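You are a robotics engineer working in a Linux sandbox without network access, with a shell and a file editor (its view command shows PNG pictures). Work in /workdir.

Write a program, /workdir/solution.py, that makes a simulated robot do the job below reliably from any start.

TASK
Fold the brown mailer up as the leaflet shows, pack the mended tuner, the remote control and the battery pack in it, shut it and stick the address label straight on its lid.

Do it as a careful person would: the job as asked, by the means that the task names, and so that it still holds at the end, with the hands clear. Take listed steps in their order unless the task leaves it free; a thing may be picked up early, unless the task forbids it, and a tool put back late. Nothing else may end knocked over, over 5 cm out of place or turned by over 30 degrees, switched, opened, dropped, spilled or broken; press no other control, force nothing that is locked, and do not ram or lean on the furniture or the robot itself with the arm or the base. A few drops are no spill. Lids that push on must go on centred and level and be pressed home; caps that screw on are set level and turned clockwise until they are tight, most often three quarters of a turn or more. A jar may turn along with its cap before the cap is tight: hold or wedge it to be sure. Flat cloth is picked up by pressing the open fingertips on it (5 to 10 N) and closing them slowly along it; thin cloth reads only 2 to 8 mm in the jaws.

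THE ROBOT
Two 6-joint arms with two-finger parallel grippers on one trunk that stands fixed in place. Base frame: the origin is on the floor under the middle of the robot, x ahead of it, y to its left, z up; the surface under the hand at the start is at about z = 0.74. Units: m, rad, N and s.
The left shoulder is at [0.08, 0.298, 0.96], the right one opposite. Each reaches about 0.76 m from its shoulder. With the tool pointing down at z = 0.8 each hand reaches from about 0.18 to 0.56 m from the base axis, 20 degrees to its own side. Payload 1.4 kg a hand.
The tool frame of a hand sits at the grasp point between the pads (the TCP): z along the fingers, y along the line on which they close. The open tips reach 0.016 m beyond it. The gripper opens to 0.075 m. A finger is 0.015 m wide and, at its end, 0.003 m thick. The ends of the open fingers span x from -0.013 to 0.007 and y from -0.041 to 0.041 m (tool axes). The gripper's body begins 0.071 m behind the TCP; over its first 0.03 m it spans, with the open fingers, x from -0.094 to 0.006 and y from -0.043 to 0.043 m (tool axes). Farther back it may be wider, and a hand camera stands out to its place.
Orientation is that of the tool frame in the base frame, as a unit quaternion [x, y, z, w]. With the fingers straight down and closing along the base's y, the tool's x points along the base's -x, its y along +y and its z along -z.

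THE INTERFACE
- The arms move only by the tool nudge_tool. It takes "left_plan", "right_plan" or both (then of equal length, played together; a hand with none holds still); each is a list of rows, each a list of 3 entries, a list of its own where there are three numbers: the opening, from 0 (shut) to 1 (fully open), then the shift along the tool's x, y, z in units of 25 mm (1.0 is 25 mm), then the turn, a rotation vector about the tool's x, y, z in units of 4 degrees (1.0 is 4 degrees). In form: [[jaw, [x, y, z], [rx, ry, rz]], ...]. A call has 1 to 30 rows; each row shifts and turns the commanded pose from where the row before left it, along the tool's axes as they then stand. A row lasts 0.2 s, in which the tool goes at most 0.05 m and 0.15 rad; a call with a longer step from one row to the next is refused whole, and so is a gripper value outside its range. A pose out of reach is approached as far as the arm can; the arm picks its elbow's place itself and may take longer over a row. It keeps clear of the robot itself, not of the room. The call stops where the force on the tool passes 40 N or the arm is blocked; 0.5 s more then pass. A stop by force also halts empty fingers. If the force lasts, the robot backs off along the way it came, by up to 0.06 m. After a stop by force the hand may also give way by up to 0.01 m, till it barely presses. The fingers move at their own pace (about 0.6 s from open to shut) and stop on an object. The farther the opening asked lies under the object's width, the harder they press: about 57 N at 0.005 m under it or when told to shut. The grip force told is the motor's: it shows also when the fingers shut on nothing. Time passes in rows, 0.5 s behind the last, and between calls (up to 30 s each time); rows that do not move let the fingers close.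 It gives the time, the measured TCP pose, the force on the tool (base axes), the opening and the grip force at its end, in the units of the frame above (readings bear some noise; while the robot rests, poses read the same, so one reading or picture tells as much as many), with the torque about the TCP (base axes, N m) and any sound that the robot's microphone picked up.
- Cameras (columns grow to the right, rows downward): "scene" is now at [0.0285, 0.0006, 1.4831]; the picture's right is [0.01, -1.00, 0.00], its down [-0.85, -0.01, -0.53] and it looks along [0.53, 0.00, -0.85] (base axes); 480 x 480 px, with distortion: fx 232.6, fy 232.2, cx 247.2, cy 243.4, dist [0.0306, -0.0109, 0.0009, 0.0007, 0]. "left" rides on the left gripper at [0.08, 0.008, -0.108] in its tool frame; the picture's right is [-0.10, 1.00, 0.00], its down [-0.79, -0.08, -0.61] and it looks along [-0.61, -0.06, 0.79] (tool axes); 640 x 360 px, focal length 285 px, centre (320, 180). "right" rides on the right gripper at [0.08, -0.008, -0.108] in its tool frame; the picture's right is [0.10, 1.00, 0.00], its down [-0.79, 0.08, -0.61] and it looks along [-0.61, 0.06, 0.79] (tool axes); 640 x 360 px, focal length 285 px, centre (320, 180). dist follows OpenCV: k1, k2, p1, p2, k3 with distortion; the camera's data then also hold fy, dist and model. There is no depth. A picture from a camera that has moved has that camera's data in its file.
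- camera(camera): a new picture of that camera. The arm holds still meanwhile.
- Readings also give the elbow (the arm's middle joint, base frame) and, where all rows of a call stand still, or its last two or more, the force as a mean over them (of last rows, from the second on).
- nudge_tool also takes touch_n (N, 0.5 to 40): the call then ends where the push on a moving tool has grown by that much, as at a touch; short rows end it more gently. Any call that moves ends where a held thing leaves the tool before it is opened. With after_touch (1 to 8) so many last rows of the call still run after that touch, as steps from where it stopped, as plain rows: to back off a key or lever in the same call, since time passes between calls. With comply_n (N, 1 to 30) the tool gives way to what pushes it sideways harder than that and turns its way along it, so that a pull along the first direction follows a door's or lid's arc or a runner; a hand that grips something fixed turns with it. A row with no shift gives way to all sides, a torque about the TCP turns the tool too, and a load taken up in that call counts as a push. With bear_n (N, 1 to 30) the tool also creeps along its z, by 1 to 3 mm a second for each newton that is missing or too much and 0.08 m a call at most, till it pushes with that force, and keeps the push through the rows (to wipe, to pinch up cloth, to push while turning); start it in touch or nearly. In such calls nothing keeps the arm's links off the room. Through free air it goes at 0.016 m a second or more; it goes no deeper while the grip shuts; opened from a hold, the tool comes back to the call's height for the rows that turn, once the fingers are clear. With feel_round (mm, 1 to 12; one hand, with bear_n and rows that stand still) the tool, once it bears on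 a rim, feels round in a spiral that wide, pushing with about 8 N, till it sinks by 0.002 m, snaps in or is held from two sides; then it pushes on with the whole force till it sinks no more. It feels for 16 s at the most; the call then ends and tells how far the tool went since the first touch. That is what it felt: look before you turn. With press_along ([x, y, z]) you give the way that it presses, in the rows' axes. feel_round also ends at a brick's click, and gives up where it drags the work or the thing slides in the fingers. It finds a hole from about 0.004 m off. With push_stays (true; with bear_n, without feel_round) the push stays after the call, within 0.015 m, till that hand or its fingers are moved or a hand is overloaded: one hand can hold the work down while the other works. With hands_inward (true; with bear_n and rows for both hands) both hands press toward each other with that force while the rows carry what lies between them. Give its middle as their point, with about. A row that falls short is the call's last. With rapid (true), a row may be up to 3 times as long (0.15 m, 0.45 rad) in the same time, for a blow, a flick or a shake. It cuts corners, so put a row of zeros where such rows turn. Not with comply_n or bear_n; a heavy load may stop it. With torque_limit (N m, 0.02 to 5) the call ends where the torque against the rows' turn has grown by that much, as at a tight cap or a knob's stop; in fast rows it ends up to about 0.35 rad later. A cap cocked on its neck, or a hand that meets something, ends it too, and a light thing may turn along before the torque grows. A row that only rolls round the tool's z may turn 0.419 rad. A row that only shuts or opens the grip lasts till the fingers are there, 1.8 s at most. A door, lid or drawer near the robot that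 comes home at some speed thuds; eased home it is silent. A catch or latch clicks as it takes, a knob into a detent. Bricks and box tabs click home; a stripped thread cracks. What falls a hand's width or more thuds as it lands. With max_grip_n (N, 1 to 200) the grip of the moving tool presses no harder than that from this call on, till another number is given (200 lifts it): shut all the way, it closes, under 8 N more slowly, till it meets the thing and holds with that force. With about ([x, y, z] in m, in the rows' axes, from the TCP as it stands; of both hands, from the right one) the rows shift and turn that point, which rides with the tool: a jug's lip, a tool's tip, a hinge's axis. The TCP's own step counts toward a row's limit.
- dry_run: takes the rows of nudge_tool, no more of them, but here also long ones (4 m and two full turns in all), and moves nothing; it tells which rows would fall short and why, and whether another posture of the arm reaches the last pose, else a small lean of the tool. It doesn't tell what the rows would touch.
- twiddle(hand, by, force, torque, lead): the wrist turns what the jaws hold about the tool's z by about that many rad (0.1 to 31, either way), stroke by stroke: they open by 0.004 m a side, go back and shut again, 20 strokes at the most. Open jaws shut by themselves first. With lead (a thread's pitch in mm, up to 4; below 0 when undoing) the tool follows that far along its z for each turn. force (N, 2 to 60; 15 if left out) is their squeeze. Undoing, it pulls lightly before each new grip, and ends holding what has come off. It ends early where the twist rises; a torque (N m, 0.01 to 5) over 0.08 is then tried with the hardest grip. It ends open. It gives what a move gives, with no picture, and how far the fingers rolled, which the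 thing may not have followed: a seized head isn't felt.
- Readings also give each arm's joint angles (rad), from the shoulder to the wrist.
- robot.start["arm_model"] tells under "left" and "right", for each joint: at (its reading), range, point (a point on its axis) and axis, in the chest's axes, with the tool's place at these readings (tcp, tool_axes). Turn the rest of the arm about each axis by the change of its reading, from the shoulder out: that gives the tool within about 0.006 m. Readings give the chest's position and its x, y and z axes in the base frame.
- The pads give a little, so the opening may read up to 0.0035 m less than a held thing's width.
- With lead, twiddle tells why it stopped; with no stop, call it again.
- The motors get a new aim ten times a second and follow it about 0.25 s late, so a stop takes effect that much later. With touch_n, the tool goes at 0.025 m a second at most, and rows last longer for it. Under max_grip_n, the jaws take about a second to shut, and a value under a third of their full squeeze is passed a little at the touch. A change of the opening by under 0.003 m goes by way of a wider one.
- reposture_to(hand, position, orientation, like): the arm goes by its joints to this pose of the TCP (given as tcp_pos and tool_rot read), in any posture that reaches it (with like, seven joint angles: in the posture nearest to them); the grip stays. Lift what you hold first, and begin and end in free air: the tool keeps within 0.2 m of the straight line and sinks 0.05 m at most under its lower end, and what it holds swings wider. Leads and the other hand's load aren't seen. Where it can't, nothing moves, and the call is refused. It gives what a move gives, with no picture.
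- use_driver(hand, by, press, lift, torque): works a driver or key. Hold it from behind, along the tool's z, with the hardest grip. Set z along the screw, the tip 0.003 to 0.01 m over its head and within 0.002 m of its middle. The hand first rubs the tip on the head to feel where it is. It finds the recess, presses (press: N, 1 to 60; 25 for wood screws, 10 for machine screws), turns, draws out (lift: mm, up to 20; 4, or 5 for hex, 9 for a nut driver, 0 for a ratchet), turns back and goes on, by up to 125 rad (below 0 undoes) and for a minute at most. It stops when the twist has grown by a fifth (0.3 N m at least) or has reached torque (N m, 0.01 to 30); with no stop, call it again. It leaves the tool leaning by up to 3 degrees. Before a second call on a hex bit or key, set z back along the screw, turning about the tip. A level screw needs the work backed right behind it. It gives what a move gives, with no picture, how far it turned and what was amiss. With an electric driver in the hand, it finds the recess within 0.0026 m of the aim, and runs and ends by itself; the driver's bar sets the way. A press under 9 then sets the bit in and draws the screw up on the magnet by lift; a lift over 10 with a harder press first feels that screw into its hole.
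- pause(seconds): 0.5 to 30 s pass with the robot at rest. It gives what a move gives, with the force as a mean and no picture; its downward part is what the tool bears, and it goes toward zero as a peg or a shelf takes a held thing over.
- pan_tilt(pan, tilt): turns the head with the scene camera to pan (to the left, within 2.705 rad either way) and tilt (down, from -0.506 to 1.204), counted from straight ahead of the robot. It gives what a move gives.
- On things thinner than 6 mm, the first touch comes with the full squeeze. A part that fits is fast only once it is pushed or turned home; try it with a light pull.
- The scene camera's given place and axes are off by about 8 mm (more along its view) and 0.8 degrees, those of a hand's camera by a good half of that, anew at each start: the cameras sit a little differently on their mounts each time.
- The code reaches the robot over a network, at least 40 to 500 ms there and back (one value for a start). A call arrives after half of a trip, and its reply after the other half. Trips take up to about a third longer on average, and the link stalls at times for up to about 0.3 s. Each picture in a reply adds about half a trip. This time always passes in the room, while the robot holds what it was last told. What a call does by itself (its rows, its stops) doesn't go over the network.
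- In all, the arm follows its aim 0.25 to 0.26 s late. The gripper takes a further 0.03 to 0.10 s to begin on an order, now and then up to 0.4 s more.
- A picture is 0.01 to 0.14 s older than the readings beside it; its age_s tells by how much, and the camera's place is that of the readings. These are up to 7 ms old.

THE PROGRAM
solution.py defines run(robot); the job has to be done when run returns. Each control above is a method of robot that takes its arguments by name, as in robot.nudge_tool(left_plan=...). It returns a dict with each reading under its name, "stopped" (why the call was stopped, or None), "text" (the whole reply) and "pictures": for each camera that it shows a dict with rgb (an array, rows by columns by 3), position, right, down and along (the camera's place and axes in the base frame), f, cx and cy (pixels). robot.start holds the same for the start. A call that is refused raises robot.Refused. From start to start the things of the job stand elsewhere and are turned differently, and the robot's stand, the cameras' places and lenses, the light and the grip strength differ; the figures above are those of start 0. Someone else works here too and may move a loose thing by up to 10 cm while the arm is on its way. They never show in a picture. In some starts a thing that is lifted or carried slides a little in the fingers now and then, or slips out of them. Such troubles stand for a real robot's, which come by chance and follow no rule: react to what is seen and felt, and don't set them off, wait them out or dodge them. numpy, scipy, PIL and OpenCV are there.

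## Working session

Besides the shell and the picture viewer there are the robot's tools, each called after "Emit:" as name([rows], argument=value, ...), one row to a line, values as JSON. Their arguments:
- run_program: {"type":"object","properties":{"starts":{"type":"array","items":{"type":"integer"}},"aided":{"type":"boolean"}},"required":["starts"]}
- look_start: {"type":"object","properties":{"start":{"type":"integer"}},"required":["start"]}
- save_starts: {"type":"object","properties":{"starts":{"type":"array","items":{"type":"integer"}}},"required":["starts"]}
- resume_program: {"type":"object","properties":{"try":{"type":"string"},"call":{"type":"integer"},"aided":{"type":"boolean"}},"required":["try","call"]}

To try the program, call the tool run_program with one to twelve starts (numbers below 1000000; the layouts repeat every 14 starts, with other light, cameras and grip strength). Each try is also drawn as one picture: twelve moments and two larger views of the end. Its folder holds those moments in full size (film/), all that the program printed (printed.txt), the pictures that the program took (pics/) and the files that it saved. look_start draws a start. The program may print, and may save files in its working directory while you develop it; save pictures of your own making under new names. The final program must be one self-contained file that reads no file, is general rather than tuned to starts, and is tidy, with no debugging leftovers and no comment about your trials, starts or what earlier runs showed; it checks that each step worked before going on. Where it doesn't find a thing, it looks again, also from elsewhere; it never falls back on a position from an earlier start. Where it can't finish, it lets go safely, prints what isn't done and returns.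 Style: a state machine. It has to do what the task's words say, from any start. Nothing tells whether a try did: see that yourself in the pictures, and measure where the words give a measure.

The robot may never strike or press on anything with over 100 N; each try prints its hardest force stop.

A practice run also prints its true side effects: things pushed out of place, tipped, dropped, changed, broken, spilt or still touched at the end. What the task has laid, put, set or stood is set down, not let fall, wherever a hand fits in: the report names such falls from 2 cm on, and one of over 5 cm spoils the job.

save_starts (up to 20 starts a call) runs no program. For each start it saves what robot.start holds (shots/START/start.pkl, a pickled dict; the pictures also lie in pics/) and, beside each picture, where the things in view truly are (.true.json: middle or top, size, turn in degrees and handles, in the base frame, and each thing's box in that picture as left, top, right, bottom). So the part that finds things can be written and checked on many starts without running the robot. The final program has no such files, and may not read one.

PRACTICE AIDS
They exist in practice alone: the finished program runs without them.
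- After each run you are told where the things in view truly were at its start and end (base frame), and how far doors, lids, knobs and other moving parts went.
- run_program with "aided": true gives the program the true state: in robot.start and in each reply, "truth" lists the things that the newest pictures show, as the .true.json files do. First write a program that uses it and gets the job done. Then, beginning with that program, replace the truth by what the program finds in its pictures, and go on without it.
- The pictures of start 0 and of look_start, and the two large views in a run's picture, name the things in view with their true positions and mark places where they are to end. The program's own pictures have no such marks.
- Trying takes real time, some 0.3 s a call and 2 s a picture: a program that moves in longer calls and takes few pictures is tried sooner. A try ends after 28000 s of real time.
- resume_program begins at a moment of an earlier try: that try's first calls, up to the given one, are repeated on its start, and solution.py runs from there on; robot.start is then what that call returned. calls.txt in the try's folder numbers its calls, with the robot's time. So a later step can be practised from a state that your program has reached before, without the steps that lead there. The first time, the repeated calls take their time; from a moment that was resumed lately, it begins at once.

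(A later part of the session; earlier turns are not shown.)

```bash
cd /workdir; cat src/b_cam.py src/c_blank.py src/d_mailer.py
```

```text
# ---------------------------------------------------------------- pictures

class View:
    """A picture with its camera; p and R (columns right, down, along) may be corrected afterwards."""

    def __init__(self, picture):
        self.rgb = np.asarray(picture["rgb"], np.uint8)
        self.p = np.array(picture["position"], float)
        self.R = Rotation.from_matrix(np.array([picture[k] for k in ("right", "down", "along")]).T).as_matrix()
        self.f = vec(picture["f"], picture.get("fy", picture["f"]))
        self.c = vec(picture["cx"], picture["cy"]) - 0.5
        self.dist = np.array(picture.get("dist", np.zeros(5)), float)
        self.size = self.rgb.shape[1::-1]

    def project(self, points, p=None, R=None):
        local = (np.asarray(points) - (self.p if p is None else p)) @ (self.R if R is None else R)
        depth = np.maximum(local[..., 2], 1e-3)
        x, y = np.clip(local[..., 0] / depth, -2, 2), np.clip(local[..., 1] / depth, -2, 2)
        k1, k2, p1, p2, _ = self.dist
        r2 = np.minimum(x * x + y * y, 2.5)
        gain = 1 + k1 * r2 + k2 * r2 * r2
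        xd = x * gain + 2 * p1 * x * y + p2 * (r2 + 2 * x * x)
        yd = y * gain + p1 * (r2 + 2 * y * y) + 2 * p2 * x * y
        return np.stack([xd, yd], -1) * self.f + self.c

    def rays(self, pixels):
        K = np.array([[self.f[0], 0, self.c[0]], [0, self.f[1], self.c[1]], [0, 0, 1]])
        xy = cv2.undistortPoints(np.asarray(pixels, float).reshape(-1, 1, 2), K, self.dist).reshape(-1, 2)
        return np.c_[xy, np.ones(len(xy))] @ self.R.T

    def on_level(self, pixels, z):
        rays = self.rays(pixels)
        return self.p + rays * ((z - self.p[2]) / rays[:, 2:])

    def inside(self, pixels, margin=0):
        return ((pixels >= margin) & (pixels <= np.array(self.size) - 1 - margin)).all(-1)

    def warp(self, points, image=None):
        """The picture's colours at a grid of points."""
        uv = self.project(points).astype(np.float32)
        return cv2.remap(self.rgb if image is None else image, uv[..., 0], uv[..., 1], cv2.INTER_LINEAR)


# ---------------------------------------------------------------- the flat blank
# The mailer's own axes: u from the front wall to the lid, v to the left, origin under the middle of its floor.

CARD = 0.003
SLOT = 0.0045


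def crease_list():
    """The creases, cuts and slots of the flat blank: two ends and the width of the dark band."""
    lines = [((u, -half), (u, half), 0.006) for u, half in ((-0.064, 0.096), (0.064, 0.096), (0.1377, 0.088), (0.262, 0.084))]
    for s in (1, -1):
        lines += [((-0.058, s * 0.103), (0.058, s * 0.103), 0.006), ((-0.056, s * 0.18), (0.056, s * 0.18), 0.012),
                  ((-0.126, s * 0.1002), (-0.072, s * 0.1002), 0.006), ((0.072, s * 0.1002), (0.126, s * 0.1002), 0.006),
                  ((0.146, s * 0.092), (0.254, s * 0.092), 0.006)]
        for t in (1, -1):
            lines += [((t * 0.0662, s * 0.11), (t * 0.0662, s * 0.154), 0.002), ((t * 0.022, s * 0.0968), (t * 0.045, s * 0.0968), SLOT)]
    return lines


def crease_pieces(length):
    """The creases cut in short pieces: middles, directions, widths."""
    pieces = []
    for a, b, width in crease_list():
        a, b = vec(*a, CARD), vec(*b, CARD)
        n = max(1, round(np.linalg.norm(b - a) / length))
        pieces += [(a + (b - a) * (i + 0.5) / n, unit(b - a), width) for i in range(n)]
    return [np.array(column) for column in zip(*pieces)]


class Frame:
    def __init__(self, origin, yaw):
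        self.o, self.yaw, self.R = np.array(origin, float), yaw, rot(Z, yaw)

    def out(self, points):
        return self.o + np.asarray(points, float) @ self.R.T

    def into(self, points):
        return (np.asarray(points, float) - self.o) @ self.R

    def toward(self, other, share):
        return Frame(self.o + share * (other.o - self.o), self.yaw + share * (other.yaw - self.yaw))


def brownness(rgb):
    """Where a picture shows card or wood."""
    r, g, b = cv2.GaussianBlur(rgb, (0, 0), 1.0).astype(np.float32).transpose(2, 0, 1) + 1
    return (r > 1.25 * b) & (r > 1.02 * g) & (g > 1.1 * b) & (r > 55)


def log_grey(view):
    """Log brightness; not a number where the picture is not brown."""
    grey = np.log(view.rgb.astype(np.float32) @ np.float32([0.35, 0.55, 0.1]) + 4)
    grey[~ndimage.binary_erosion(ndimage.binary_closing(brownness(view.rgb), iterations=3))] = np.nan
    return grey


def darkness_map(view, frame, us, vs, step):
    """Narrow dark bands, seen from above on a grid in a frame."""
    u, v = np.meshgrid(np.arange(*us, step), np.arange(*vs, step), indexing="ij")
    points = frame.out(np.stack([u, v, np.full_like(u, CARD)], -1))
    grey = view.warp(points, log_grey(view))
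    known = np.isfinite(grey) & view.inside(view.project(points), 2)
    grey, weight = np.where(known, grey, 0).astype(np.float32), known.astype(np.float32)

    def blur(size):
        return cv2.GaussianBlur(grey, (0, 0), size / step) / (cv2.GaussianBlur(weight, (0, 0), size / step) + 1e-6)

    return np.clip(blur(0.006) - blur(0.002), -0.03, 0.03) * weight


def match_creases(view, near, reach, turns):
    """The blank's frame by a search within reach of near, and how well the creases match there."""
    step, us, vs = 0.002, vec(-0.13, 0.28), vec(-0.2, 0.2)
    shape = (len(np.arange(*us, step)), len(np.arange(*vs, step)))
    drawn, card = np.zeros(shape, np.float32), np.zeros(shape, np.float32)

    def cell(p):
        return round((p[1] - vs[0]) / step), round((p[0] - us[0]) / step)

    for a, b, width in crease_list():
        cv2.line(drawn, cell(a), cell(b), 1.0, max(2, round(width / step) - 1))
    for a, b in (((-0.125, -0.14), (0.125, 0.14)), ((-0.055, -0.2), (0.055, 0.2)), ((0.1, -0.1), (0.28, 0.1))):
        cv2.rectangle(card, cell(a), cell(b), 1.0, -1)
    pattern = (cv2.GaussianBlur(drawn, (0, 0), 1.2) - cv2.GaussianBlur(drawn, (0, 0), 3.5)) * card
    best = (-1.0, near)
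    for turn in turns:
        frame = Frame(near.o, near.yaw + turn)
        dark = darkness_map(view, frame, us + [-reach, reach], vs + [-reach, reach], step)
        energy = cv2.matchTemplate(dark * dark, card, cv2.TM_CCORR) + 2e-5 * card.sum()
        score = cv2.matchTemplate(dark, pattern, cv2.TM_CCORR) / np.sqrt(energy * (pattern ** 2).sum())
        i, j = np.unravel_index(score.argmax(), score.shape)
        if score[i, j] > best[0]:
            best = (score[i, j], Frame(frame.out([i * step - reach, j * step - reach, 0]), frame.yaw))
    return best[1], best[0]


def find_creases(view, frame, reach, length=0.02):
    """Pieces of crease near where a frame puts them: their middles and directions, and the pixels where they are seen."""
    middles, ways, widths = crease_pieces(length)
    across = np.abs(np.cross(Z, ways))
    step = 0.0005
    offsets = np.arange(-reach - 0.024, reach + 0.0241, step)
    along = np.linspace(-0.45, 0.45, 15) * length
    points = frame.out(middles[:, None, None] + along[None, :, None, None] * ways[:, None, None]
                       + offsets[None, None, :, None] * across[:, None, None])
    flat = points.reshape(-1, len(offsets), 3)
    grey = np.where(view.inside(view.project(flat), 2), view.warp(flat, log_grey(view)), np.nan)
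    dips = []
    for width, profile in zip(widths, grey.reshape(points.shape[:3]).mean(1)):
        gap = round((0.5 * width + 0.002) / step)
        smooth = ndimage.gaussian_filter1d(profile, 0.2 * width / step, truncate=2)
        before, after = np.roll(smooth, gap) - smooth, np.roll(smooth, -gap) - smooth
        dip = np.nan_to_num((before + after) / 2 - 0.25 * np.maximum(np.abs(before - after) - 0.1, 0), nan=-1)
        dips.append(dip / 0.06 * (dip < 0.25) if width > 0.005 else dip / 0.1)
    dips = np.array(dips)
    guess = np.zeros(len(dips))
    if reach > 0.004:
        votes = np.clip(dips - 0.2, 0, np.where(widths > 0.005, 1, 2)[:, None])
        for axis in (0, 1):
            group = across[:, axis] > 0.5
            guess[group] = best_shear(votes[group], middles[group], offsets, reach)
    near = np.where(np.abs(offsets - guess[:, None]) <= min(reach, 0.004), dips, -1)
    rows, k = np.arange(len(near)), near.argmax(1).clip(1, len(offsets) - 2)
    good = (near[rows, k] > 0.4) & (np.minimum(near[rows, k - 1], near[rows, k + 1]) > 0) & (widths != SLOT)
    return middles[good], ways[good], view.project(frame.out(middles + offsets[k, None] * across))[good]


def best_shear(votes, middles, offsets, reach):
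    """The offsets, linear over the blank, that collect the most votes."""
    step = offsets[1] - offsets[0]
    weight = votes.max(1) + 1e-6
    places = middles[:, :2] - np.average(middles[:, :2], 0, weight)
    slopes = np.linspace(-1, 1, 17) * min(0.08, 4 * reach)
    a, b, c = np.meshgrid(slopes, slopes, np.arange(-reach, reach, 2 * step), indexing="ij")
    trials = np.c_[a.ravel(), b.ravel()] @ places.T + c.reshape(-1, 1)
    index = np.rint((trials - offsets[0]) / step).astype(int).clip(0, len(offsets) - 1)
    return trials[votes[np.arange(len(votes)), index].sum(1).argmax()]


def line_misses(view, frame, seen, p=None, R=None):
    """By how many pixels the seen pieces lie beside their lines."""
    middles, ways, pixels = seen
    a = view.project(frame.out(middles), p, R)
    d = view.project(frame.out(middles + 0.002 * ways), p, R) - a
    return (d[:, 0] * (pixels - a)[:, 1] - d[:, 1] * (pixels - a)[:, 0]) / (np.linalg.norm(d, axis=1) + 1e-9)


# ---------------------------------------------------------------- the arms' true geometry

class HandView(View):
    """A hand camera's picture, placed by the arm's corrected geometry."""

    def __init__(self, picture, arm):
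        super().__init__(picture)
        p, R, _ = arm.fk(arm.q)
        self.arm, self.q, self.width = arm, arm.q - PLAY * arm.way, arm.width
        self.on_tool = R.T @ (self.p - p), R.T @ self.R
        self.place()

    def mounted(self):
        return self.on_tool[0] + self.arm.mount[:3], expm(self.arm.mount[3:]) @ self.on_tool[1]

    def place(self):
        p, R, _ = self.arm.true_fk(self.q)
        place, axes = self.mounted()
        self.p, self.R = p + R @ place, R @ axes


def finger_corners(width):
    return np.array([[0.0065, s * (width / 2 + 0.0012), 0.0] for s in (1, -1)])


def find_fingertips(views):
    """Pixels of the two fingers' corners, from pictures with the same opening."""
    view = views[0]
    grey = np.percentile([v.rgb[..., 0] for v in views], 70, axis=0).astype(np.float32)
    found = []
    for x, y in view.project(finger_corners(view.width), *view.mounted()).astype(int):
        patch = cv2.resize(grey[y - 20:y + 20, x - 20:x + 20], None, fx=4, fy=4, interpolation=cv2.INTER_CUBIC)
        labels, _ = ndimage.label(patch < (np.percentile(patch, 2) + np.percentile(patch, 70)) / 2)
        rows, columns = np.nonzero(labels == np.bincount(labels[labels > 0]).argmax())
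        top = rows < rows.min() + 6
        found.append((vec(columns[top].mean() + 0.5, rows.min()) / 4 - 0.5) + [x - 20, y - 20])
    return np.array(found)


def fit_arms(views, frame, tips):
    """Fits the arms' errors and the blank's frame to the creases and fingertips seen; gives the frame."""
    first = {view.arm: view for view in views}

    def apply(x):
        for arm, errors in zip(first, x[3:].reshape(len(first), -1)):
            if not np.array_equal(errors, arm.errors):
                arm.set_errors(errors.copy())
                for view in views:
                    if view.arm is arm:
                        view.place()
        blank = Frame(frame.o + [x[0], x[1], 0], frame.yaw + np.degrees(x[2]))
        return blank, np.concatenate([line_misses(view, blank, view.seen) for view in views])

    def misses(x):
        out = [apply(x)[1] * weights, x[:3] / [0.03, 0.03, 0.05]]
        for arm, view in first.items():
            out.append((arm.errors - ERROR_GUESS) / ERROR_SPREAD)
            if arm in tips:
                out.append(2 * (view.project(finger_corners(view.width), *view.mounted()) - tips[arm]).ravel())
        return np.concatenate(out)

    x, weights = np.concatenate([np.zeros(3)] + [arm.errors for arm in first]), 0.4
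    for scale in (20.0, 4.0, 2.0, 1.5, 1.5):
        x = newton_step(misses, x)
        blank, missed = apply(x)
        weights = 0.4 / np.sqrt(1 + (missed / scale) ** 4)
    for arm in first:
        arm.goal = Pose(*arm.true_fk(arm.q_goal)[:2], arm.goal.jaw)
    return blank


# ---------------------------------------------------------------- the mailer as it folds

def panel_table():
    """Each panel's parent, hinge point, hinge axis and outline, all on the flat blank. Paired panels are (name, side)."""
    def both_sides(*half):
        return list(half) + [(u, -v) for u, v in half[::-1]]

    table = {"floor": (None, (0, 0), Y, both_sides((-0.064, 0.103), (0.064, 0.103))),
             "front": ("floor", (-0.064, 0), Y, both_sides((-0.064, 0.1005), (-0.137, 0.1005))),
             "back": ("floor", (0.064, 0), -Y, both_sides((0.064, 0.1005), (0.1377, 0.1005))),
             "lid": ("back", (0.1377, 0), -Y, both_sides((0.1377, 0.092), (0.262, 0.092))),
             "tuck": ("lid", (0.262, 0), -Y, both_sides((0.262, 0.088), (0.305, 0.088), (0.323, 0.08), (0.3295, 0.062)))}
    for s in (1, -1):
        def add(name, parent, hinge, *outline):
            table[name, s] = (parent, (0, s * hinge), s * X, [(u, s * v) for u, v in outline])

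        for name, t in (("front", -1), ("back", 1)):
            ear = (0.067, 0.1005), (0.067, 0.157), (0.071, 0.161), (0.119, 0.161), (0.133, 0.136), (0.1346, 0.1005)
            add(name + " ear", name, 0.1005, *[(t * u, v) for u, v in ear])
        add("outer", "floor", 0.103, (-0.0653, 0.103), (-0.0653, 0.1766), (0.0653, 0.1766), (0.0653, 0.103))
        add("top", ("outer", s), 0.1766, (-0.061, 0.1766), (-0.061, 0.1833), (0.061, 0.1833), (0.061, 0.1766))
        add("inner", ("top", s), 0.1833, (-0.061, 0.1833), (-0.058, 0.254), (0.058, 0.254), (0.061, 0.1833))
        add("wing", "lid", 0.092, (0.141, 0.092), (0.165, 0.132), (0.193, 0.157), (0.232, 0.157), (0.2554, 0.092))
    return {name: (parent, vec(*hinge, CARD / 2), axis, np.array([(u, v, CARD / 2) for u, v in outline]))
            for name, (parent, hinge, axis, outline) in table.items()}


PANELS = panel_table()


def placement(panel, folds):
    """The turn and shift that take a panel from the flat blank to where the folds (degrees by panel) put it."""
    parent, hinge, axis, _ = PANELS[panel]
    if parent is None:
        return np.eye(3), np.zeros(3)
    R, t = placement(parent, folds)
    turn = rot(axis, folds.get(panel, 0.0))
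    return R @ turn, t + R @ (hinge - turn @ hinge)


def folded(panel, folds, points):
    R, t = placement(panel, folds)
    return np.asarray(points, float) @ R.T + t


def crease_moment(deg, length):
    """The moment (N m) with which a crease of some length resists its first folding."""
    return 1.1 * length * np.clip(deg / 10, 0, 1)
```

```bash
cd /workdir; cat src/e_bench.py src/g_walls.py
```

```text
# ---------------------------------------------------------------- working at the mailer

TABLE = 0.74


class Bench(Body):
    def __init__(self, robot):
        super().__init__(robot)
        self.box, self.folds = None, dict.fromkeys(PANELS, 0.0)

    def parked(self, arm):
        return Pose([0.27, arm.side * 0.42, 0.95], ori(arm.side * 10), JAW_MAX)

    def look(self, arm=None):
        name = arm.hand if arm else "scene"
        picture = self.robot.camera(camera=name)["pictures"][name]
        return HandView(picture, arm) if arm else View(picture)

    def viewpoint(self, arm, target, R, distance):
        """The pose in which the hand's camera looks at a point from a distance."""
        camera, along = vec(0.08, 0.008 * arm.side, -0.124), unit([-0.61, -0.06 * arm.side, 0.79])
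        return Pose(target - R @ (camera + distance * along), R, JAW_MAX)

    def find_blank(self):
        self.take(self.robot.pan_tilt(pan=0.0, tilt=1.05))
        self.move({arm: self.parked(arm) for arm in self.arms.values()}, speed=0.2)
        self.box, score = match_creases(self.look(), Frame([0.35, 0, TABLE], 0), 0.2, np.arange(-50, 51, 2))

    def measure_arms(self):
        """Each hand's camera looks at the blank from several sides, which tells where the fingers truly are."""
        views, tips = [], {}
        for arm in self.arms.values():
            own = []
            for u, v, heading, pitch, roll, distance in ((0.0, 0.0, -30, -15, -10, 0.26), (0.01, 0.03, -70, 5, 20, 0.22),
                                                         (0.03, 0.0, -40, -10, 70, 0.22), (0.0, -0.06, -40, 20, 0, 0.21),
                                                         (0.13, 0.0, -10, 0, -20, 0.24), (0.02, 0.08, -10, -10, -40, 0.21)):
                R = ori(arm.side * heading, pitch, arm.side * roll)
                pose = self.viewpoint(arm, self.box.out([u, arm.side * v, 0]), R, distance)
                pose.p[0] += max(0.0, 0.2 - (pose.p + R @ vec(0.09, 0, -0.124))[0], 0.21 - (pose.p - 0.2 * R[:, 2])[0])
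                self.move({arm: pose}, speed=0.2, rest=2)
                view = self.look(arm)
                view.seen = find_creases(view, self.box, 0.02 if own else 0.045)
                own.append(view)
                self.box = fit_arms(own, self.box, {})
            tips[arm] = find_fingertips(own)
            self.box = fit_arms(own, self.box, tips)
            for view in own:
                view.seen = find_creases(view, self.box, 0.01)
            views += own
            self.move({arm: arm.goal.but(by=0.08 * Z)}, {arm: self.parked(arm)}, speed=0.2)
        self.box = fit_arms(views, self.box, tips)
        self.views, self.tips = views, tips

    def park(self):
        self.move({arm: self.parked(arm) for arm in self.both}, speed=0.2)

    def locate(self, *loose):
        pass

    # -- poses and small skills

    def at(self, p, R, jaw=0.0, push=(0, 0, 0), finger=0):
        """A pose given in the mailer's axes; with finger 1 or -1, p is the place of that fingertip."""
        R = self.box.R @ R
        return Pose(self.box.out(p) - finger * jaw / 2 * R[:, 1], R, jaw, self.box.R @ vec(*push))

    def on(self, panel, folds, p, R, jaw=0.0, push=(0, 0, 0), finger=0):
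        """A pose given on the flat blank, carried along with a panel."""
        turn, shift = placement(panel, folds)
        return self.at(turn @ vec(*p) + shift, turn @ R, jaw, turn @ vec(*push), finger)

    def hold_down(self, arm, pose, force):
        self.move({arm: pose.but(0.012 * Z)}, speed=0.15)
        self.move({arm: pose}, speed=0.025)
        self.move({arm: pose.but(push=-force * Z)})

    def let_up(self, arm, height=0.03):
        self.move({arm: arm.goal.but()}, {arm: arm.goal.but(height * Z)})

    def let_go(self, arms, jaw):
        """Hands ease off where they are and open."""
        self.move({arm: arm.now for arm in arms}, lead=0)
        self.move({arm: arm.goal.but(jaw=jaw) for arm in arms}, rest=3, lead=0, max_grip_n=200)

    def lies_at(self, goal, distance=0.012, angle=4):
        return np.linalg.norm(goal.o - self.box.o) < distance and abs(goal.yaw - self.box.yaw) < angle

    def slide(self, arms, goal):
        """Hands that have hold of the mailer slide it to a frame."""
        start = self.box
        grips = {arm: (start.into(arm.goal.p), start.R.T @ arm.goal.R, arm.goal.jaw) for arm in arms}
        keys = []
        for share in np.linspace(0.2, 1, 5):
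            self.box = start.toward(goal, share)
            keys.append({arm: self.at(*grip) for arm, grip in grips.items()})
        self.move(*keys, speed=0.07)

    def bear_on(self, arm, force):
        """A hand that has hold of the mailer presses it on the table."""
        self.move({arm: arm.goal.but(push=-0.6 * force * Z)}, speed=0.04)
        self.move({arm: arm.goal.but(arm.now.p - arm.goal.p, push=-force * Z)})

    def drag(self, goal, u, v, z):
        """Both hands press on the mailer, one each side of its middle, and slide it to a frame."""
        def spot(arm, share):
            return self.box.toward(goal, share).out([u, arm.side * v, z])

        def hands(share, up=0.0, down=0.0, pull=0.0):
            return {arm: Pose(spot(arm, share) + up * Z, ori(-arm.side * 60, 24), 0.0,
                              pull * unit(spot(arm, share + 0.01) - spot(arm, share)) - down * Z) for arm in self.both}

        for _ in range(3):
            if self.lies_at(goal):
                return
            self.move(hands(0, 0.06), speed=0.2)
            self.locate()
            self.move(hands(0, 0.012))
            self.move(hands(0), hands(0, down=4), speed=0.025)
            self.move(*[hands(share, down=4, pull=2) for share in np.linspace(0, 1, 6)], speed=0.06)
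            self.catch_up(self.both)
            self.move(hands(1), hands(1, 0.07))
            self.box = goal
            self.locate()
        require(self.lies_at(goal, 0.02, 7), "the mailer could not be slid into place")


# ---------------------------------------------------------------- the back and front walls

ONE_CARD = (0.0014, 0.0045)  # what the jaws read on one layer of card
LEFT_WING = ("wing", 1)


def holds(arm, widths):
    return widths[0] < arm.width < widths[1]


class Walls(Bench):
    def by_wing(self, arm, back, lid, wing, slant, jaw=0.0, push=(0, 0, 0), out=0.0, u=0.192):
        """A pinch on the hand's own wing of the lid, the fingers slanting toward the wall."""
        s, out = arm.side, out - 0.014
        pose = self.on(("wing", s), {"back": back, "lid": lid, ("wing", s): wing},
                       (u + out * sind(slant), s * (0.135 + out * cosd(slant)), CARD / 2), ori(-s * (90 + slant), 90, -s * 90), jaw)
        return pose.but(push=self.box.R @ vec(*push))

    def at_wing_edge(self, tilt, deg, along=0.0, down=0.0, beyond=0.0, above=0.0):
        """The left hand's outer finger against the edge of its wing, bent by deg, pushing along the card."""
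        ray, normal = vec(0, cosd(deg), sind(deg)), vec(0, -sind(deg), cosd(deg))
        push = crease_moment(deg, 0.114) / 0.065 * normal * (along > 0) - along * ray - down * Z
        return {self.left: self.at(vec(0.208, 0.092, 0.002 + above) + (0.065 + beyond) * ray, rot(X, -tilt) @ ori(0, 18), JAW_MAX, push, 1)}

    def on_flat_lid(self):
        return self.at((0.195, -0.025, 0.005), ori(45, 33))

    def square_blank(self):
        self.drag(self.flat_place, 0.05, 0.11, 0.004)
        return "bend_wing"

    def bend_wing(self):
        """The right hand holds the lid down. The left one lifts the wing's edge by friction, till a fingertip fits under it."""
        left, right = self.both
        edge = self.at_wing_edge
        self.move({right: self.on_flat_lid().but(0.05 * Z), **edge(10, 0, beyond=0.01, above=0.06)}, speed=0.2)
        self.locate(LEFT_WING)
        self.hold_down(right, self.on_flat_lid(), 14)
        for force in (8, 9, 7, 8, 10, 6) * 2:
            if self.folds[LEFT_WING] > 4:
                break
            self.move(edge(10, 0, beyond=0.008, above=0.025), edge(10, 0, beyond=0.006, above=0.01))
            self.move(edge(10, 0, beyond=0.006), speed=0.02)
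            self.move(*[edge(10, 0, along, down) for along, down in ((1, 0), (1, 7), (2, 0), (2, 7), (force - 1, 5), (force, 2))], speed=0.04)
            self.move(edge(10, 15, force), edge(8, 34, force))
            slipped = (left.goal.p - left.now.p) @ self.box.R[:, 1] > 0.015
            self.move(edge(10, 16, 3.0), edge(10, 16, beyond=0.012))
            if slipped:
                self.locate(LEFT_WING)
            else:
                self.folds[LEFT_WING] = 6
        require(self.folds[LEFT_WING] > 4, "the wing's edge could not be lifted from the table")
        if self.folds[LEFT_WING] < 17:
            self.move(edge(22, 0, beyond=0.005, above=0.012))
            self.move(edge(22, 0, beyond=0.002), speed=0.02)
            self.move(edge(22, 0, 2, beyond=-0.002), edge(22, 12, 4, beyond=-0.003, above=-0.008), speed=0.04, rest=0)
            self.move(edge(20, 35, 3, above=-0.012), edge(15, 62, 1, above=-0.02), speed=0.07)
            self.move(edge(15, 30, beyond=0.015))
            self.folds[LEFT_WING] = 27
        return "take_wing"

    def take_wing(self):
        left, right = self.both
        self.move({left: self.by_wing(left, 0, 0, 35, -25, 0.04, out=0.05)}, speed=0.2)
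        self.locate(LEFT_WING)
        require(self.folds[LEFT_WING] > 15, "the wing does not stay bent")
        bent = max(35, self.folds[LEFT_WING])
        self.move({left: self.by_wing(left, 0, 0, bent, -25, 0.04, out=0.045).but(-0.015 * Z)})
        self.move({left: self.by_wing(left, 0, 0, bent, -25, 0.03, out=0.02).but(-0.003 * Z)},
                  {left: self.by_wing(left, 0, 0, bent, -25, 0.012).but(0.002 * Z)}, speed=0.05)
        self.move({left: self.by_wing(left, 0, 0, 35, -25)}, speed=0.03, rest=6, max_grip_n=25)
        require(holds(left, ONE_CARD), "the wing is not between the fingers")
        self.folds[LEFT_WING] = 33
        self.let_up(right)
        return "raise_back_wall"

    def raise_back_wall(self):
        """The left hand swings lid and wall up by the wing while the right one holds the floor."""
        left, right = self.both

        def on_floor():
            return self.at((-0.015, 0.04, 0.005), ori(55, 32))

        self.move({right: on_floor().but(0.03 * Z)}, speed=0.2)
        self.hold_down(right, on_floor(), 14)
        self.move(*[{left: self.by_wing(left, back, min(10, back / 3), wing, slant, push=1.8 * vec(-sind(back), 0, cosd(back)))}
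                    for back, wing, slant in ((15, 32, -22), (30, 28, -15), (50, 22, -5), (70, 10, 14), (86, 0, 30))], speed=0.06, max_grip_n=12)
        self.move({left: self.by_wing(left, 84, 3, 0, 30, push=(-1.5, 0, -4))}, max_grip_n=60, rest=3)
        require(holds(left, ONE_CARD), "the wing slipped from the fingers")
        self.folds.update({"back": 82, "lid": 5, LEFT_WING: 2})
        self.let_up(right)
        return "set_back_wall"

    def set_back_wall(self):
        """Held by both wings the wall is bent far over, to stay up, and the lid a little back, out of the sides' way."""
        left, right = self.both

        def wings(back, lid, push=(0, 0, 0)):
            return {left: self.by_wing(left, back, lid, min(lid, 0), 30, push=push), right: self.by_wing(right, back, lid, 0, max(24, 0.29 * (back + lid)), push=push)}

        def open_at(out):
            return {right: self.by_wing(right, self.folds["back"], self.folds["lid"], 0, 28, 0.06, out=out)}

        self.move({right: self.at((-0.03, -0.1, 0.1), ori(55, 35, 30), 0.06)}, open_at(0.06), speed=0.15)
        self.locate("back")
        self.move(open_at(0.05), open_at(0), speed=0.08)
        self.grip([right], 0.0, 60, rest=5)
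        require(all(holds(arm, ONE_CARD) for arm in self.both), "a wing is not between the fingers")
        self.move(wings(80, 0))
        self.box = Frame([0.405, *self.fold_place.o[1:]], self.fold_place.yaw)
        self.move(wings(80, 0), speed=0.06)
        self.folds["back"] = 72
        self.locate("back")
        self.move(wings(85, 3, (-1.5, 0, -5)), wings(100, 8, (-2, 0, -5)), wings(118, 6, (-1.5, 0, -3.5)), wings(136, 7, (-1, 0, -2.8)), speed=0.06, rest=4)
        self.move(wings(130, -26, (-1, 0, -4)), speed=0.05, rest=3)
        self.move(wings(110, -10, (-1, 0, -2)), wings(88, -6), speed=0.06)
        self.box = self.fold_place
        self.move(wings(88, -6, (0.4, 0, 0)), speed=0.06)
        self.move({left: self.by_wing(left, 86, -7, 0, 30, 0.06)}, rest=4, max_grip_n=200)
        self.move({left: self.by_wing(left, 88, -7, 0, 25, 0.06, out=0.052)}, {left: self.at((-0.03, 0.17, 0.15), ori(-75, 40), JAW_MAX)}, speed=0.15)
        self.folds.update({"back": 84, "lid": -7, LEFT_WING: -3})
        return "raise_front_wall"

    def raise_front_wall(self):
        """The right hand lifts its side of the mailer by the wing, so that the left one can take the front wall and turn it up."""
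        left, right = self.both

        def lifted(deg, down=0.0):
            pose, pivot, turn = self.by_wing(right, 87, -6, 0, 23), self.box.out((0, 0.16, 0)), rot(self.box.R[:, 0], -deg)
            return {right: Pose(pivot + turn @ (pose.p - pivot), turn @ pose.R, 0.0, -down * Z)}

        def under(u, z, tilt, jaw=JAW_MAX):
            return {left: self.at((u, 0.035, z), rot(Y, -tilt) @ ori(-90, 38), jaw, finger=-1)}

        def wall_at(deg, jaw=0.0, down=0.0):
            return {left: self.at((-0.064 - 0.044 * cosd(deg), 0.04, 0.002 + 0.044 * sind(deg)), rot(Y, deg - 90) @ ori(-90, 38), jaw, -down * Z)}

        self.move(under(-0.16, 0.11, 15), speed=0.2)
        self.locate("back")
        self.move(lifted(0), lifted(20), speed=0.06)
        self.move(under(-0.165, 0.055, 18), under(-0.158, 0.022, 26), speed=0.08)
        self.move(under(-0.114, 0.022, 42), speed=0.06)
        self.move({**lifted(9), **under(-0.104, 0.027, 42, 0.05)}, {**lifted(0, 3), **under(-0.098, 0.032, 42, 0.02)}, speed=0.05)
        self.move(wall_at(48), rest=4, max_grip_n=40)
        require(holds(left, (ONE_CARD[0], 0.01)), "the front wall is not between the fingers")
        self.move(wall_at(60, down=2), wall_at(75, down=3), wall_at(92, down=4), speed=0.06, max_grip_n=200)
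        require(holds(left, ONE_CARD), "the front wall slipped from the fingers")
        self.move({right: self.by_wing(right, 80, -6, 0, 23, 0.07)}, rest=3)
        self.move({right: self.by_wing(right, 82, -6, 10, 23, 0.07, out=0.055)}, {right: self.at((0.01, -0.19, 0.13), ori(70, 48, 20), 0.06)}, speed=0.15)
        self.folds.update({"front": 89, "back": 71})
        self.locate("back")
        require(self.folds["back"] > 58, "the back wall does not stay up")
        if not self.lies_at(self.fold_place):
            self.slide([left], self.fold_place)
        self.bear_on(left, 8)
        return "hold_right_ears"
```

```bash
cd /workdir; cat src/h_sides.py src/z_machine.py src/dev.py src/exp60.py src/exp61.py build.sh
```

```text
# ---------------------------------------------------------------- the ears and the side walls

THREE_CARDS = (0.007, 0.0115)
EAR_PUSH = {  # where an ear is pushed, and the fingers' lean and pitch by the ear's angle
    "front": (-0.104, {-10: (46, 24), 60: (56, 22), 120: (62, 12), 165: (66, 3)}),
    "back": (0.095, {-10: (46, 15), 30: (56, 15), 90: (63, 20), 135: (67, 26), 165: (67, 31)})}


def sideways(s, lean, pitch):
    """Fingers pitched forward and leaned so that they point in from the side s."""
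    return rot(X, -s * lean) @ ori(0, pitch)


def rolled(s, outer, over):
    """The folds of a side whose top and inner wall together have come over by an angle."""
    return {("outer", s): outer, ("top", s): min(over, 95), ("inner", s): max(over - 95, 0)}


class Sides(Walls):
    def beside(self, arm, u, v, z, lean, pitch, jaw=0.0, push=(0, 0, 0)):
        return {arm: self.at((u, arm.side * v, z), sideways(arm.side, lean, pitch), jaw, push)}

    def astride(self, arm, jaw=0.0, down=0.0, lean=0.0, up=0.0, u=-0.038, pitch=38):
        """The fingers deep on both sides of the hand's own side of the mailer, the palm's edge on its top."""
        s, R = arm.side, ori(0, pitch)
        tip = vec(u, -s * 0.003, 0.069) + R @ vec(-0.006, 0, 0.077 - up)
        return {arm: self.at(s * 0.103 * Y + rot(X, -s * lean) @ tip, rot(X, -s * 1.15 * lean) @ R, jaw, -down * Z)}

    def by_wall(self, arm, jaw=0.0, down=0.0, lean=0.0, up=0.0):
        """A pinch on the middle of the hand's own finished side wall."""
        s = arm.side
        return {arm: self.at(vec(0.01, s * 0.104, up) + rot(X, -s * lean) @ vec(0, -s * 0.0045, 0.028), rot(X, -s * 1.1 * lean) @ ori(0, 38), jaw, -down * Z)}

    def on_ear(self, arm, wall, deg, load=1.0, radius=0.041):
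        s, (u, leans) = arm.side, EAR_PUSH[wall]
        turn, shift = placement((wall + " ear", s), {wall: self.folds[wall], (wall + " ear", s): deg})
        R = sideways(s, *[np.interp(deg, list(leans), column) for column in zip(*leans.values())])
        return {arm: self.at(turn @ vec(u, s * (0.1005 + radius), -0.005) + shift, R, 0.0, load * crease_moment(deg, 0.067) / radius * turn[:, 2])}

    def fold_ear(self, arm, wall, to=174):
        """An ear is folded in; it springs back by about half."""
        ear, rest = (wall + " ear", arm.side), 0.53 * (to - 8)
        for _ in range(2):
            now = self.folds[ear]
            if now > rest - 10:
                return
            self.move(self.beside(arm, 0.0, 0.18, 0.07, 50, 15), self.on_ear(arm, wall, now - 15, 0, 0.08), self.on_ear(arm, wall, now - 30, 0, 0.075), speed=0.15)
            self.locate("back")
            self.move(self.on_ear(arm, wall, now - 30, 0))
            self.move(*[self.on_ear(arm, wall, deg) for deg in np.linspace(now, to, 9)], speed=0.07)
            self.move(*[self.on_ear(arm, wall, deg, load) for deg, load in zip(np.linspace(to, rest - 35, 6), (0.8, 0.6, 0.3, 0, 0, 0))])
            self.folds[ear] = rest
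            self.locate(ear)
        require(self.folds[ear] > rest - 18, "an ear does not stay folded")

    def hold_right_ears(self):
        """The right hand folds its ears in and takes both between its fingers, which holds the two walls up."""
        left, right = self.both
        self.fold_ear(right, "front")
        self.fold_ear(right, "back", 130)
        self.move(self.beside(right, -0.005, 0.17, 0.08, 45, 25), self.beside(right, -0.01, 0.13, 0.105, 10, 35, 0.07), self.beside(right, -0.01, 0.112, 0.105, 0, 38, 0.07))
        self.locate("back")
        self.move(self.beside(right, 0.03, 0.11, 0.036, 0, 50, 0.07), speed=0.08)
        self.move(self.beside(right, 0.032, 0.1, 0.032, 0, 50, 0.007), rest=3, speed=0.012)
        self.move(self.astride(right, 0.007, pitch=52), self.astride(right, 0.007, 6, pitch=54), speed=0.025)
        self.move({left: left.goal.but(jaw=0.04)}, rest=4, max_grip_n=200)
        self.move({left: left.goal.but(self.box.R @ vec(0, 0.03, 0.06))})
        return "square_back_wall"

    def square_back_wall(self):
        """The left hand pulls the lid upright by its wing; then the right one clamps its ears."""
        left, right = self.both

        def round_wing(back, jaw, out=0.0, wing=20):
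            return {left: self.by_wing(left, back, self.folds["lid"], wing, 18, jaw, out=out)}

        self.move({left: self.at((-0.02, 0.17, 0.14), ori(-70, 45), 0.06)}, round_wing(self.folds["back"], 0.06, 0.055), speed=0.15)
        self.locate("front", "back")
        require(self.folds["front"] > 78, "the front wall fell back")
        self.move(round_wing(self.folds["back"], 0.06, 0.045), round_wing(self.folds["back"], 0.06, wing=12), speed=0.08)
        self.move(round_wing(92, 0.006, wing=0), speed=0.04, rest=2)
        self.folds["back"] = 89
        for _ in range(3):
            self.locate("back")
            if self.folds["back"] > 87:
                break
            self.move({left: left.goal.but(-0.12 * cosd(self.folds["back"]) * self.box.R[:, 0])}, speed=0.04)
        self.move(self.astride(right, 0.007, 8), speed=0.025)
        self.grip([right], 0.0)
        require(holds(right, ONE_CARD), "the ears are not between the fingers")
        self.move({**self.astride(right, down=9), **round_wing(89, 0.05, wing=3)}, rest=3)
        self.move(round_wing(89, 0.05, 0.055), {left: self.at((0.0, 0.19, 0.11), ori(-70, 50, -30))}, speed=0.15)
        self.locate("front", "back")
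        require(min(self.folds["front"], self.folds["back"]) > 80, "the ears do not hold the walls up")
        return "roll_left_side"

    def raise_side(self, arm, hold):
        """The holding hand tips the mailer so that the other one gets under the side, and raises it."""
        s = arm.side

        def on_outer(deg, lean, radius, load=1.0):
            turn, shift = placement(("outer", s), {("outer", s): deg})
            return {arm: self.at(turn @ vec(-0.01, s * (0.103 + radius), -0.004) + shift, sideways(s, lean, 22), 0.0, load * 0.14 / radius * turn[:, 2])}

        self.move(self.beside(arm, 0.0, 0.18, 0.085, 45, 20), self.beside(arm, 0.03, 0.268, 0.1, 28, 20))
        self.locate()
        self.move(hold(14), speed=0.05)
        self.move(self.beside(arm, 0.03, 0.268, 0.05, 28, 20), self.beside(arm, 0.02, 0.225, 0.048, 40, 22), speed=0.06)
        self.move({**hold(10), **self.beside(arm, 0.0, 0.185, 0.042, 58, 22)}, {**hold(0), **on_outer(42, 68, 0.065)}, speed=0.05)
        self.folds["outer", s] = 38
        self.locate(("outer", s))
        require(self.folds["outer", s] > 20, "the finger did not get under the side")
        self.move(on_outer(58, 68, 0.06), on_outer(75, 70, 0.056), on_outer(88, 70, 0.056), speed=0.05)
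        self.move(on_outer(55, 70, 0.06, 0), speed=0.06)
        self.folds["outer", s] = 54

    def roll_side(self, arm):
        """One finger leads the inner wall over and down; the other one backs the outer wall, and the two close on them."""
        s = arm.side

        def lead(outer, over, radius, lean, force):
            turn, shift = placement(("inner", s), rolled(s, outer, over))
            return {arm: self.at(turn @ vec(-0.016, s * (0.1833 + radius), -0.002) + shift, sideways(s, lean, 24), 0.06, force * turn[:, 2], -s)}

        def span(over, below, radius):
            inside = folded(("inner", s), rolled(s, 90, over), (-0.01, s * (0.1833 + radius), -CARD / 2))
            outside = folded(("outer", s), rolled(s, 90, over), (-0.01, s * (0.1766 - below), 0))
            gap = outside - inside
            lean = np.degrees(np.arctan2(-gap[2], s * gap[1]))
            return {arm: self.at((inside + outside) / 2, sideways(s, lean, 22), np.linalg.norm(gap), -2 * Z)}

        self.move(lead(52, 0, 0.035, 72, 0), speed=0.06, rest=2)
        self.locate(("outer", s))
        self.move(lead(70, 0, 0.036, 72, 1), lead(90, 0, 0.036, 72, 2), lead(90, 35, 0.038, 68, 3), lead(90, 70, 0.042, 45, 3), speed=0.05)
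        self.folds.update({("outer", s): 90, ("top", s): 60, ("inner", s): 12})
        self.locate(("top", s))
        self.move(span(95, 0.022, 0.045), span(120, 0.026, 0.048), speed=0.04, max_grip_n=40)
        self.move(span(150, 0.035, 0.048), span(180, 0.045, 0.045), speed=0.04)
        self.grip([arm], 0.0, 40)
        require(holds(arm, THREE_CARDS), "the inner wall did not come down against the ears")
        self.folds.update({("top", s): 90, ("inner", s): 90})

    def latch_side(self, arm, clicks):
        """The palm presses the rolled side down till its tabs click into the floor."""
        self.grip([arm], 0.011)
        self.locate()
        self.move(self.astride(arm, 0.011, up=0.02, u=-0.028), speed=0.05)
        self.move(self.astride(arm, 0.011, u=-0.028), self.astride(arm, 0.011, 8, u=-0.028), speed=0.025)
        for squeeze, down in ((8, 12), (40, 16), (8, 20), (60, 20)):
            self.grip([arm], 0.0, squeeze)
            self.move(self.astride(arm, 0.0, down, u=-0.028), speed=0.04)
            self.grip([arm], 0.013)
            if self.clicks >= clicks + 2:
                return
        raise Failed("the side's tabs did not click home")

    def roll_left_side(self):
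        left, right = self.both
        clicks = self.clicks
        self.fold_ear(left, "front")
        self.fold_ear(left, "back")
        self.raise_side(left, lambda lean: self.astride(right, down=9, lean=lean))
        self.roll_side(left)
        self.latch_side(left, clicks)
        return "change_sides"

    def change_sides(self):
        left, right = self.both
        self.move(self.by_wall(left, 0.03), speed=0.06)
        self.locate()
        self.move(self.by_wall(left, 0.03))
        self.grip([left], 0.0)
        require(holds(left, THREE_CARDS), "the side wall is not between the fingers")
        self.move({**self.by_wall(left, down=8), **self.astride(right, 0.035)}, rest=3)
        self.move(self.beside(right, -0.01, 0.1, 0.1, 0, 38, 0.035), speed=0.1)
        self.move(self.by_wall(left, up=0.002))
        self.slide([left], self.second_place)
        self.move(self.by_wall(left, down=12))
        self.locate(("front ear", -1), ("back ear", -1))
        return "roll_right_side"

    def roll_right_side(self):
        left, right = self.both
        clicks = self.clicks
        self.fold_ear(right, "front")
        self.fold_ear(right, "back")
        self.raise_side(right, lambda lean: self.by_wall(left, down=4 if lean else 12, lean=lean))
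        self.roll_side(right)
        self.latch_side(right, clicks)
        self.leave_walls()
        return "pack"

    def leave_walls(self):
        self.let_go(self.both, 0.04)
        self.move({arm: arm.goal.but(self.box.R @ vec(-0.015, 0, 0.09)) for arm in self.both}, speed=0.08)
        self.locate()


class Job(Sides):
    def survey(self):
        self.find_blank()
        self.measure_arms()
        self.choose_places()
        return "square_blank"

# ---------------------------------------------------------------- development helpers
import pickle, time, io
_cks = open('cks.pkl', 'wb')
np.set_printoptions(precision=4, suppress=True, linewidth=220)
SHORT = {'front wall': 'F', 'back wall': 'B', 'lid': 'Lid', 'tuck flap': 'T', 'left front ear': 'lfe', 'right front ear': 'rfe', 'left back ear': 'lbe', 'right back ear': 'rbe',
         'left outer wall': 'lo', 'left wall top': 'lt', 'left inner wall': 'li', 'right outer wall': 'ro', 'right wall top': 'rt', 'right inner wall': 'ri', 'left lid wing': 'lw', 'right lid wing': 'rw'}
TR = {}
FRESH = set()
_log = open('log.txt', 'w')
_print = print
def print(*a):
    _print(*a, file=_log, flush=True)
def note(r):
    FRESH.clear()
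    for t in r.get('truth') or []:
        TR[t['name']] = t; FRESH.add(t['name'])
    extra = [l for l in r['text'].split('\n') if not l.startswith(('t:', 'left_', 'right_', 'chest', 'head', 'left joints', 'right joints', 'taken', 'stops so far'))]
    if extra: print('   !!', ' | '.join(extra)[:400])
_take = Body.take
def take(self, r):
    _take(self, r); note(r)
    for a in self.arms.values():
        if getattr(a, 'miss', 0) > 0.002: print('   !! miss', a.hand, round(a.miss * 1000), np.degrees(a.q_goal).round().astype(int)); a.miss = 0
    b = io.BytesIO(); keep = self.__dict__.pop('views', None); _P(b).dump((self, dict(TR), self.robot.n))
    if keep is not None: self.views = keep
    pickle.dump((self.robot.n, b.getvalue()), _cks); _cks.flush()
    if HALT and r['stopped'] and ('limit' in r['text'] or 'blocked' in r['text']): show(self, 'HALT'); raise SystemExit
HALT = False
Body.take = take
def true_box():
    t = TR['brown mailer']
    return vec(*t['centre'][:2], 0.74), rot(Z, t['yaw'] + 90)
def show(b, tag='', who='lr'):
    t = TR['brown mailer']; o, R = b.box.o, b.box.R
    s = ' '.join(f"{v}={TR['brown mailer ' + k]['now']:.0f}" for k, v in SHORT.items() if 'brown mailer ' + k in FRESH and abs(TR['brown mailer ' + k]['now'] - SHOWN.get(k, 0)) > 1.2 and not SHOWN.update({k: TR['brown mailer ' + k]['now']}))
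    f = lambda v: '(' + ','.join(f'{round(x * 1000)}' for x in v) + ')'
    print(f"#{b.robot.n} {tag}: {f(t['centre'][:2])}y{t['yaw'] + 90:.0f}{' t%d' % t['tilt'] if t['tilt'] else ''} {s} |", ' '.join(f"{a.hand[0]}e{f(R.T @ (a.now.p - a.goal.p))}F{f(R.T @ a.force / 1000)}" + (f'w{a.width * 1000:.1f}' if 0.0005 < a.width < 0.015 else '') for a in b.arms.values() if a.hand[0] in who))
SHOWN = {}
def cal_report(j):
    print('box', j.box.o, j.box.yaw, 'true', TR.get('brown mailer'))
    print([(len(v.seen[0]), round(float(np.median(abs(line_misses(v, j.box, v.seen)))), 1)) for v in j.views])
    for a in j.arms.values():
        v = next(v for v in j.views if v.arm is a)
        print(a.hand, np.degrees(a.offset).round(1), (a.errors[6:12] * 1000).round(1), (v.project(finger_corners(v.width), *v.mounted()) - j.tips[a]).ravel().round(1))
class Spy:
    def __init__(s, robot): s.r = robot; s.n = 0; s.start = robot.start; s.Refused = robot.Refused; note(robot.start)
    def __getattr__(s, k):
        def f(**kw):
            s.n += 1
            r = getattr(s.r, k)(**kw)
            if k == 'camera': note(r)
            return r
        return f
class _P(pickle.Pickler):
    def persistent_id(s, o):
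        if isinstance(o, Spy): return 'robot'
        if isinstance(o, type) and o.__module__ == Spy.__module__ and globals().get(o.__name__) is o: return o.__name__
def freeze(o, name):
    with open(name, 'wb') as f: _P(f).dump(o)
def thaw(name, robot=None):
    u = pickle.Unpickler.__new__(type('U', (pickle.Unpickler,), {'persistent_load': lambda s, k: robot if k == 'robot' else globals()[k]}))
    u.__init__(open(name, 'rb') if isinstance(name, str) else io.BytesIO(name)); return u.load()
def ck(j, name):
    freeze((j, dict(TR), j.robot.n), f'ck_{name}.pkl'); print(f'## checkpoint {name}: call {j.robot.n} t {j.reply["t"]}')
def stored(path, call):
    f = open(f'/workdir/runs/{path}/cks.pkl', 'rb'); got = None
    while f.peek(1):
        n, b = pickle.load(f)
        if n <= call: got = b
    return got
def resume(robot, path, call=None):
    spy = Spy(robot); fresh = dict(TR)
    j, tr, spy.n = thaw(stored(path, call) if call else '/workdir/runs/' + path + '.pkl', spy); TR.update(tr); TR.update(fresh)
    spy.n = call or spy.n; j.__dict__.pop('views', None)
    if hasattr(type(robot), 'adopt'): robot.adopt(j)
    return j
def retrack(j):
    if hasattr(type(j.robot.r),'adopt'): return
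    t=TR['brown mailer']
    if not hasattr(j,'bias'): j.bias=(j.box.o[:2]-t['centre'][:2],j.box.yaw-t['yaw'])
    j.box=Frame([*(j.bias[0]+t['centre'][:2]),TABLE],j.bias[1]+t['yaw'])

import sys
_move = Body.move
def move(self, *keys, **kw):
    fr = sys._getframe(1)
    while fr.f_code.co_name in ('move', 'grip'): fr = fr.f_back
    try: _move(self, *keys, **kw)
    finally:
        if self.box is not None and TR: show(self, f'{fr.f_code.co_name}+{fr.f_lineno - fr.f_code.co_firstlineno}', ''.join(a.hand[0] for a in self.both if any(a in k for k in keys)))
Body.move = move
def mocked(j): return hasattr(type(j.robot.r), 'adopt')
def true_name(k):
    n, s = (k, 0) if isinstance(k, str) else k
    return 'brown mailer ' + {0: '', 1: 'left ', -1: 'right '}[s] + {'front': 'front wall', 'back': 'back wall', 'tuck': 'tuck flap', 'outer': 'outer wall', 'top': 'wall top', 'inner': 'inner wall', 'wing': 'lid wing'}.get(n, n)
_data = open('looks.pkl', 'wb')
def true_locate(j, *loose):
    seen, views = set(), []
    for a in (j.left, j.right, None):
        v = j.look(a); seen |= FRESH; v.rgb = cv2.imencode('.jpg', v.rgb, [cv2.IMWRITE_JPEG_QUALITY, 97])[1]; views.append(v)
    fr = sys._getframe(1); b = io.BytesIO(); keep = j.__dict__.pop('views', None)
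    _P(b).dump((j, views, loose, {k: TR[k] for k in seen}))
    pickle.dump((j.robot.n, f'{fr.f_code.co_name}+{fr.f_lineno - fr.f_code.co_firstlineno}', b.getvalue()), _data); _data.flush()
    retrack(j)
    for k in loose:
        if mocked(j): continue
        if true_name(k) in seen: j.folds[k] = TR[true_name(k)]['now']
        else: print('   (no truth for', k, ')')
Bench.locate = true_locate
def true_places(j):
    j.look(); retrack(j); t = TR['address label']; F = Frame(t['centre'], t['yaw'] + 90)
    y = max(-0.05, F.out([(-0.028, 0.059, 0), (0.092, 0.059, 0)])[:, 1].max() + 0.285)
    j.flat_place = Frame([np.clip(j.box.o[0], 0.33, 0.36), y, TABLE], 0); j.fold_place = Frame([0.44, y, TABLE], 55 * y); j.second_place = Frame([0.435, min(y + 0.08, 0.17), TABLE], 0)
Job.choose_places = true_places
def machine(j, state, until=()):
    global holds
    if mocked(j):
        holds = lambda *a: True
        globals()['require'] = lambda *a: None
        Body.clicks = property(lambda s: s.robot.n, lambda s, v: None)
    while state not in until:
        print(f'## {state} call {j.robot.n} t {j.reply["t"]:.0f}')
        try: state = getattr(j, state)()
        except Failed as why:
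            print('## FAILED', why); j.look(); j.look(j.left); j.look(j.right); return
    print(f'## {state} call {j.robot.n} t {j.reply["t"]:.0f}')
def run(robot):
    machine(Job(Spy(robot)),'survey',('pack',))
def tab(j,sd):
    j.look(j.arms[sd]);o,t,i=[TR[f'brown mailer {sd} {k}']['now'] for k in('outer wall','wall top','inner wall')]
    p=folded(('inner',1),{('outer',1):o,('top',1):t,('inner',1):i},(0,0.257,0.0015))
    print(f'      t{t:.1f} v{p[1]*1e3:.1f} z{p[2]*1e3:.1f} w{j.arms[sd].width*1e3:.1f} g{j.reply[sd+"_gripper_force"]}')
def run(robot):
    j=resume(robot,'083_start5',225);L=j.left
    j.grip([L],0,1);tab(j,'left')
    def go(tag,key,**k):
        if not j.clicks: print(tag);j.move(key,**k);tab(j,'left')
    go('unload',j.astride(L,0,0,u=-0.028,up=0.006),speed=0.03)
    go('lean out',j.astride(L,0,8,u=-0.028,lean=6),speed=0.03)
    go('lean in',j.astride(L,0,8,u=-0.028,lean=-6),speed=0.03)
    go('up',j.astride(L,0.012,0,u=0,up=0.02),speed=0.03)
    go('mid',j.astride(L,0.012,10,u=0.0,pitch=45),speed=0.03)
    go('mid',j.astride(L,0,10,u=0.0,pitch=45),speed=0.03,rest=4)
    go('hard',j.astride(L,0,24,u=0.0,pitch=50),speed=0.03,rest=4)
    j.grip([L],0.013);tab(j,'left')
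cat src/[a-z]_*.py src/dev.py src/$1.py > solution.py
```

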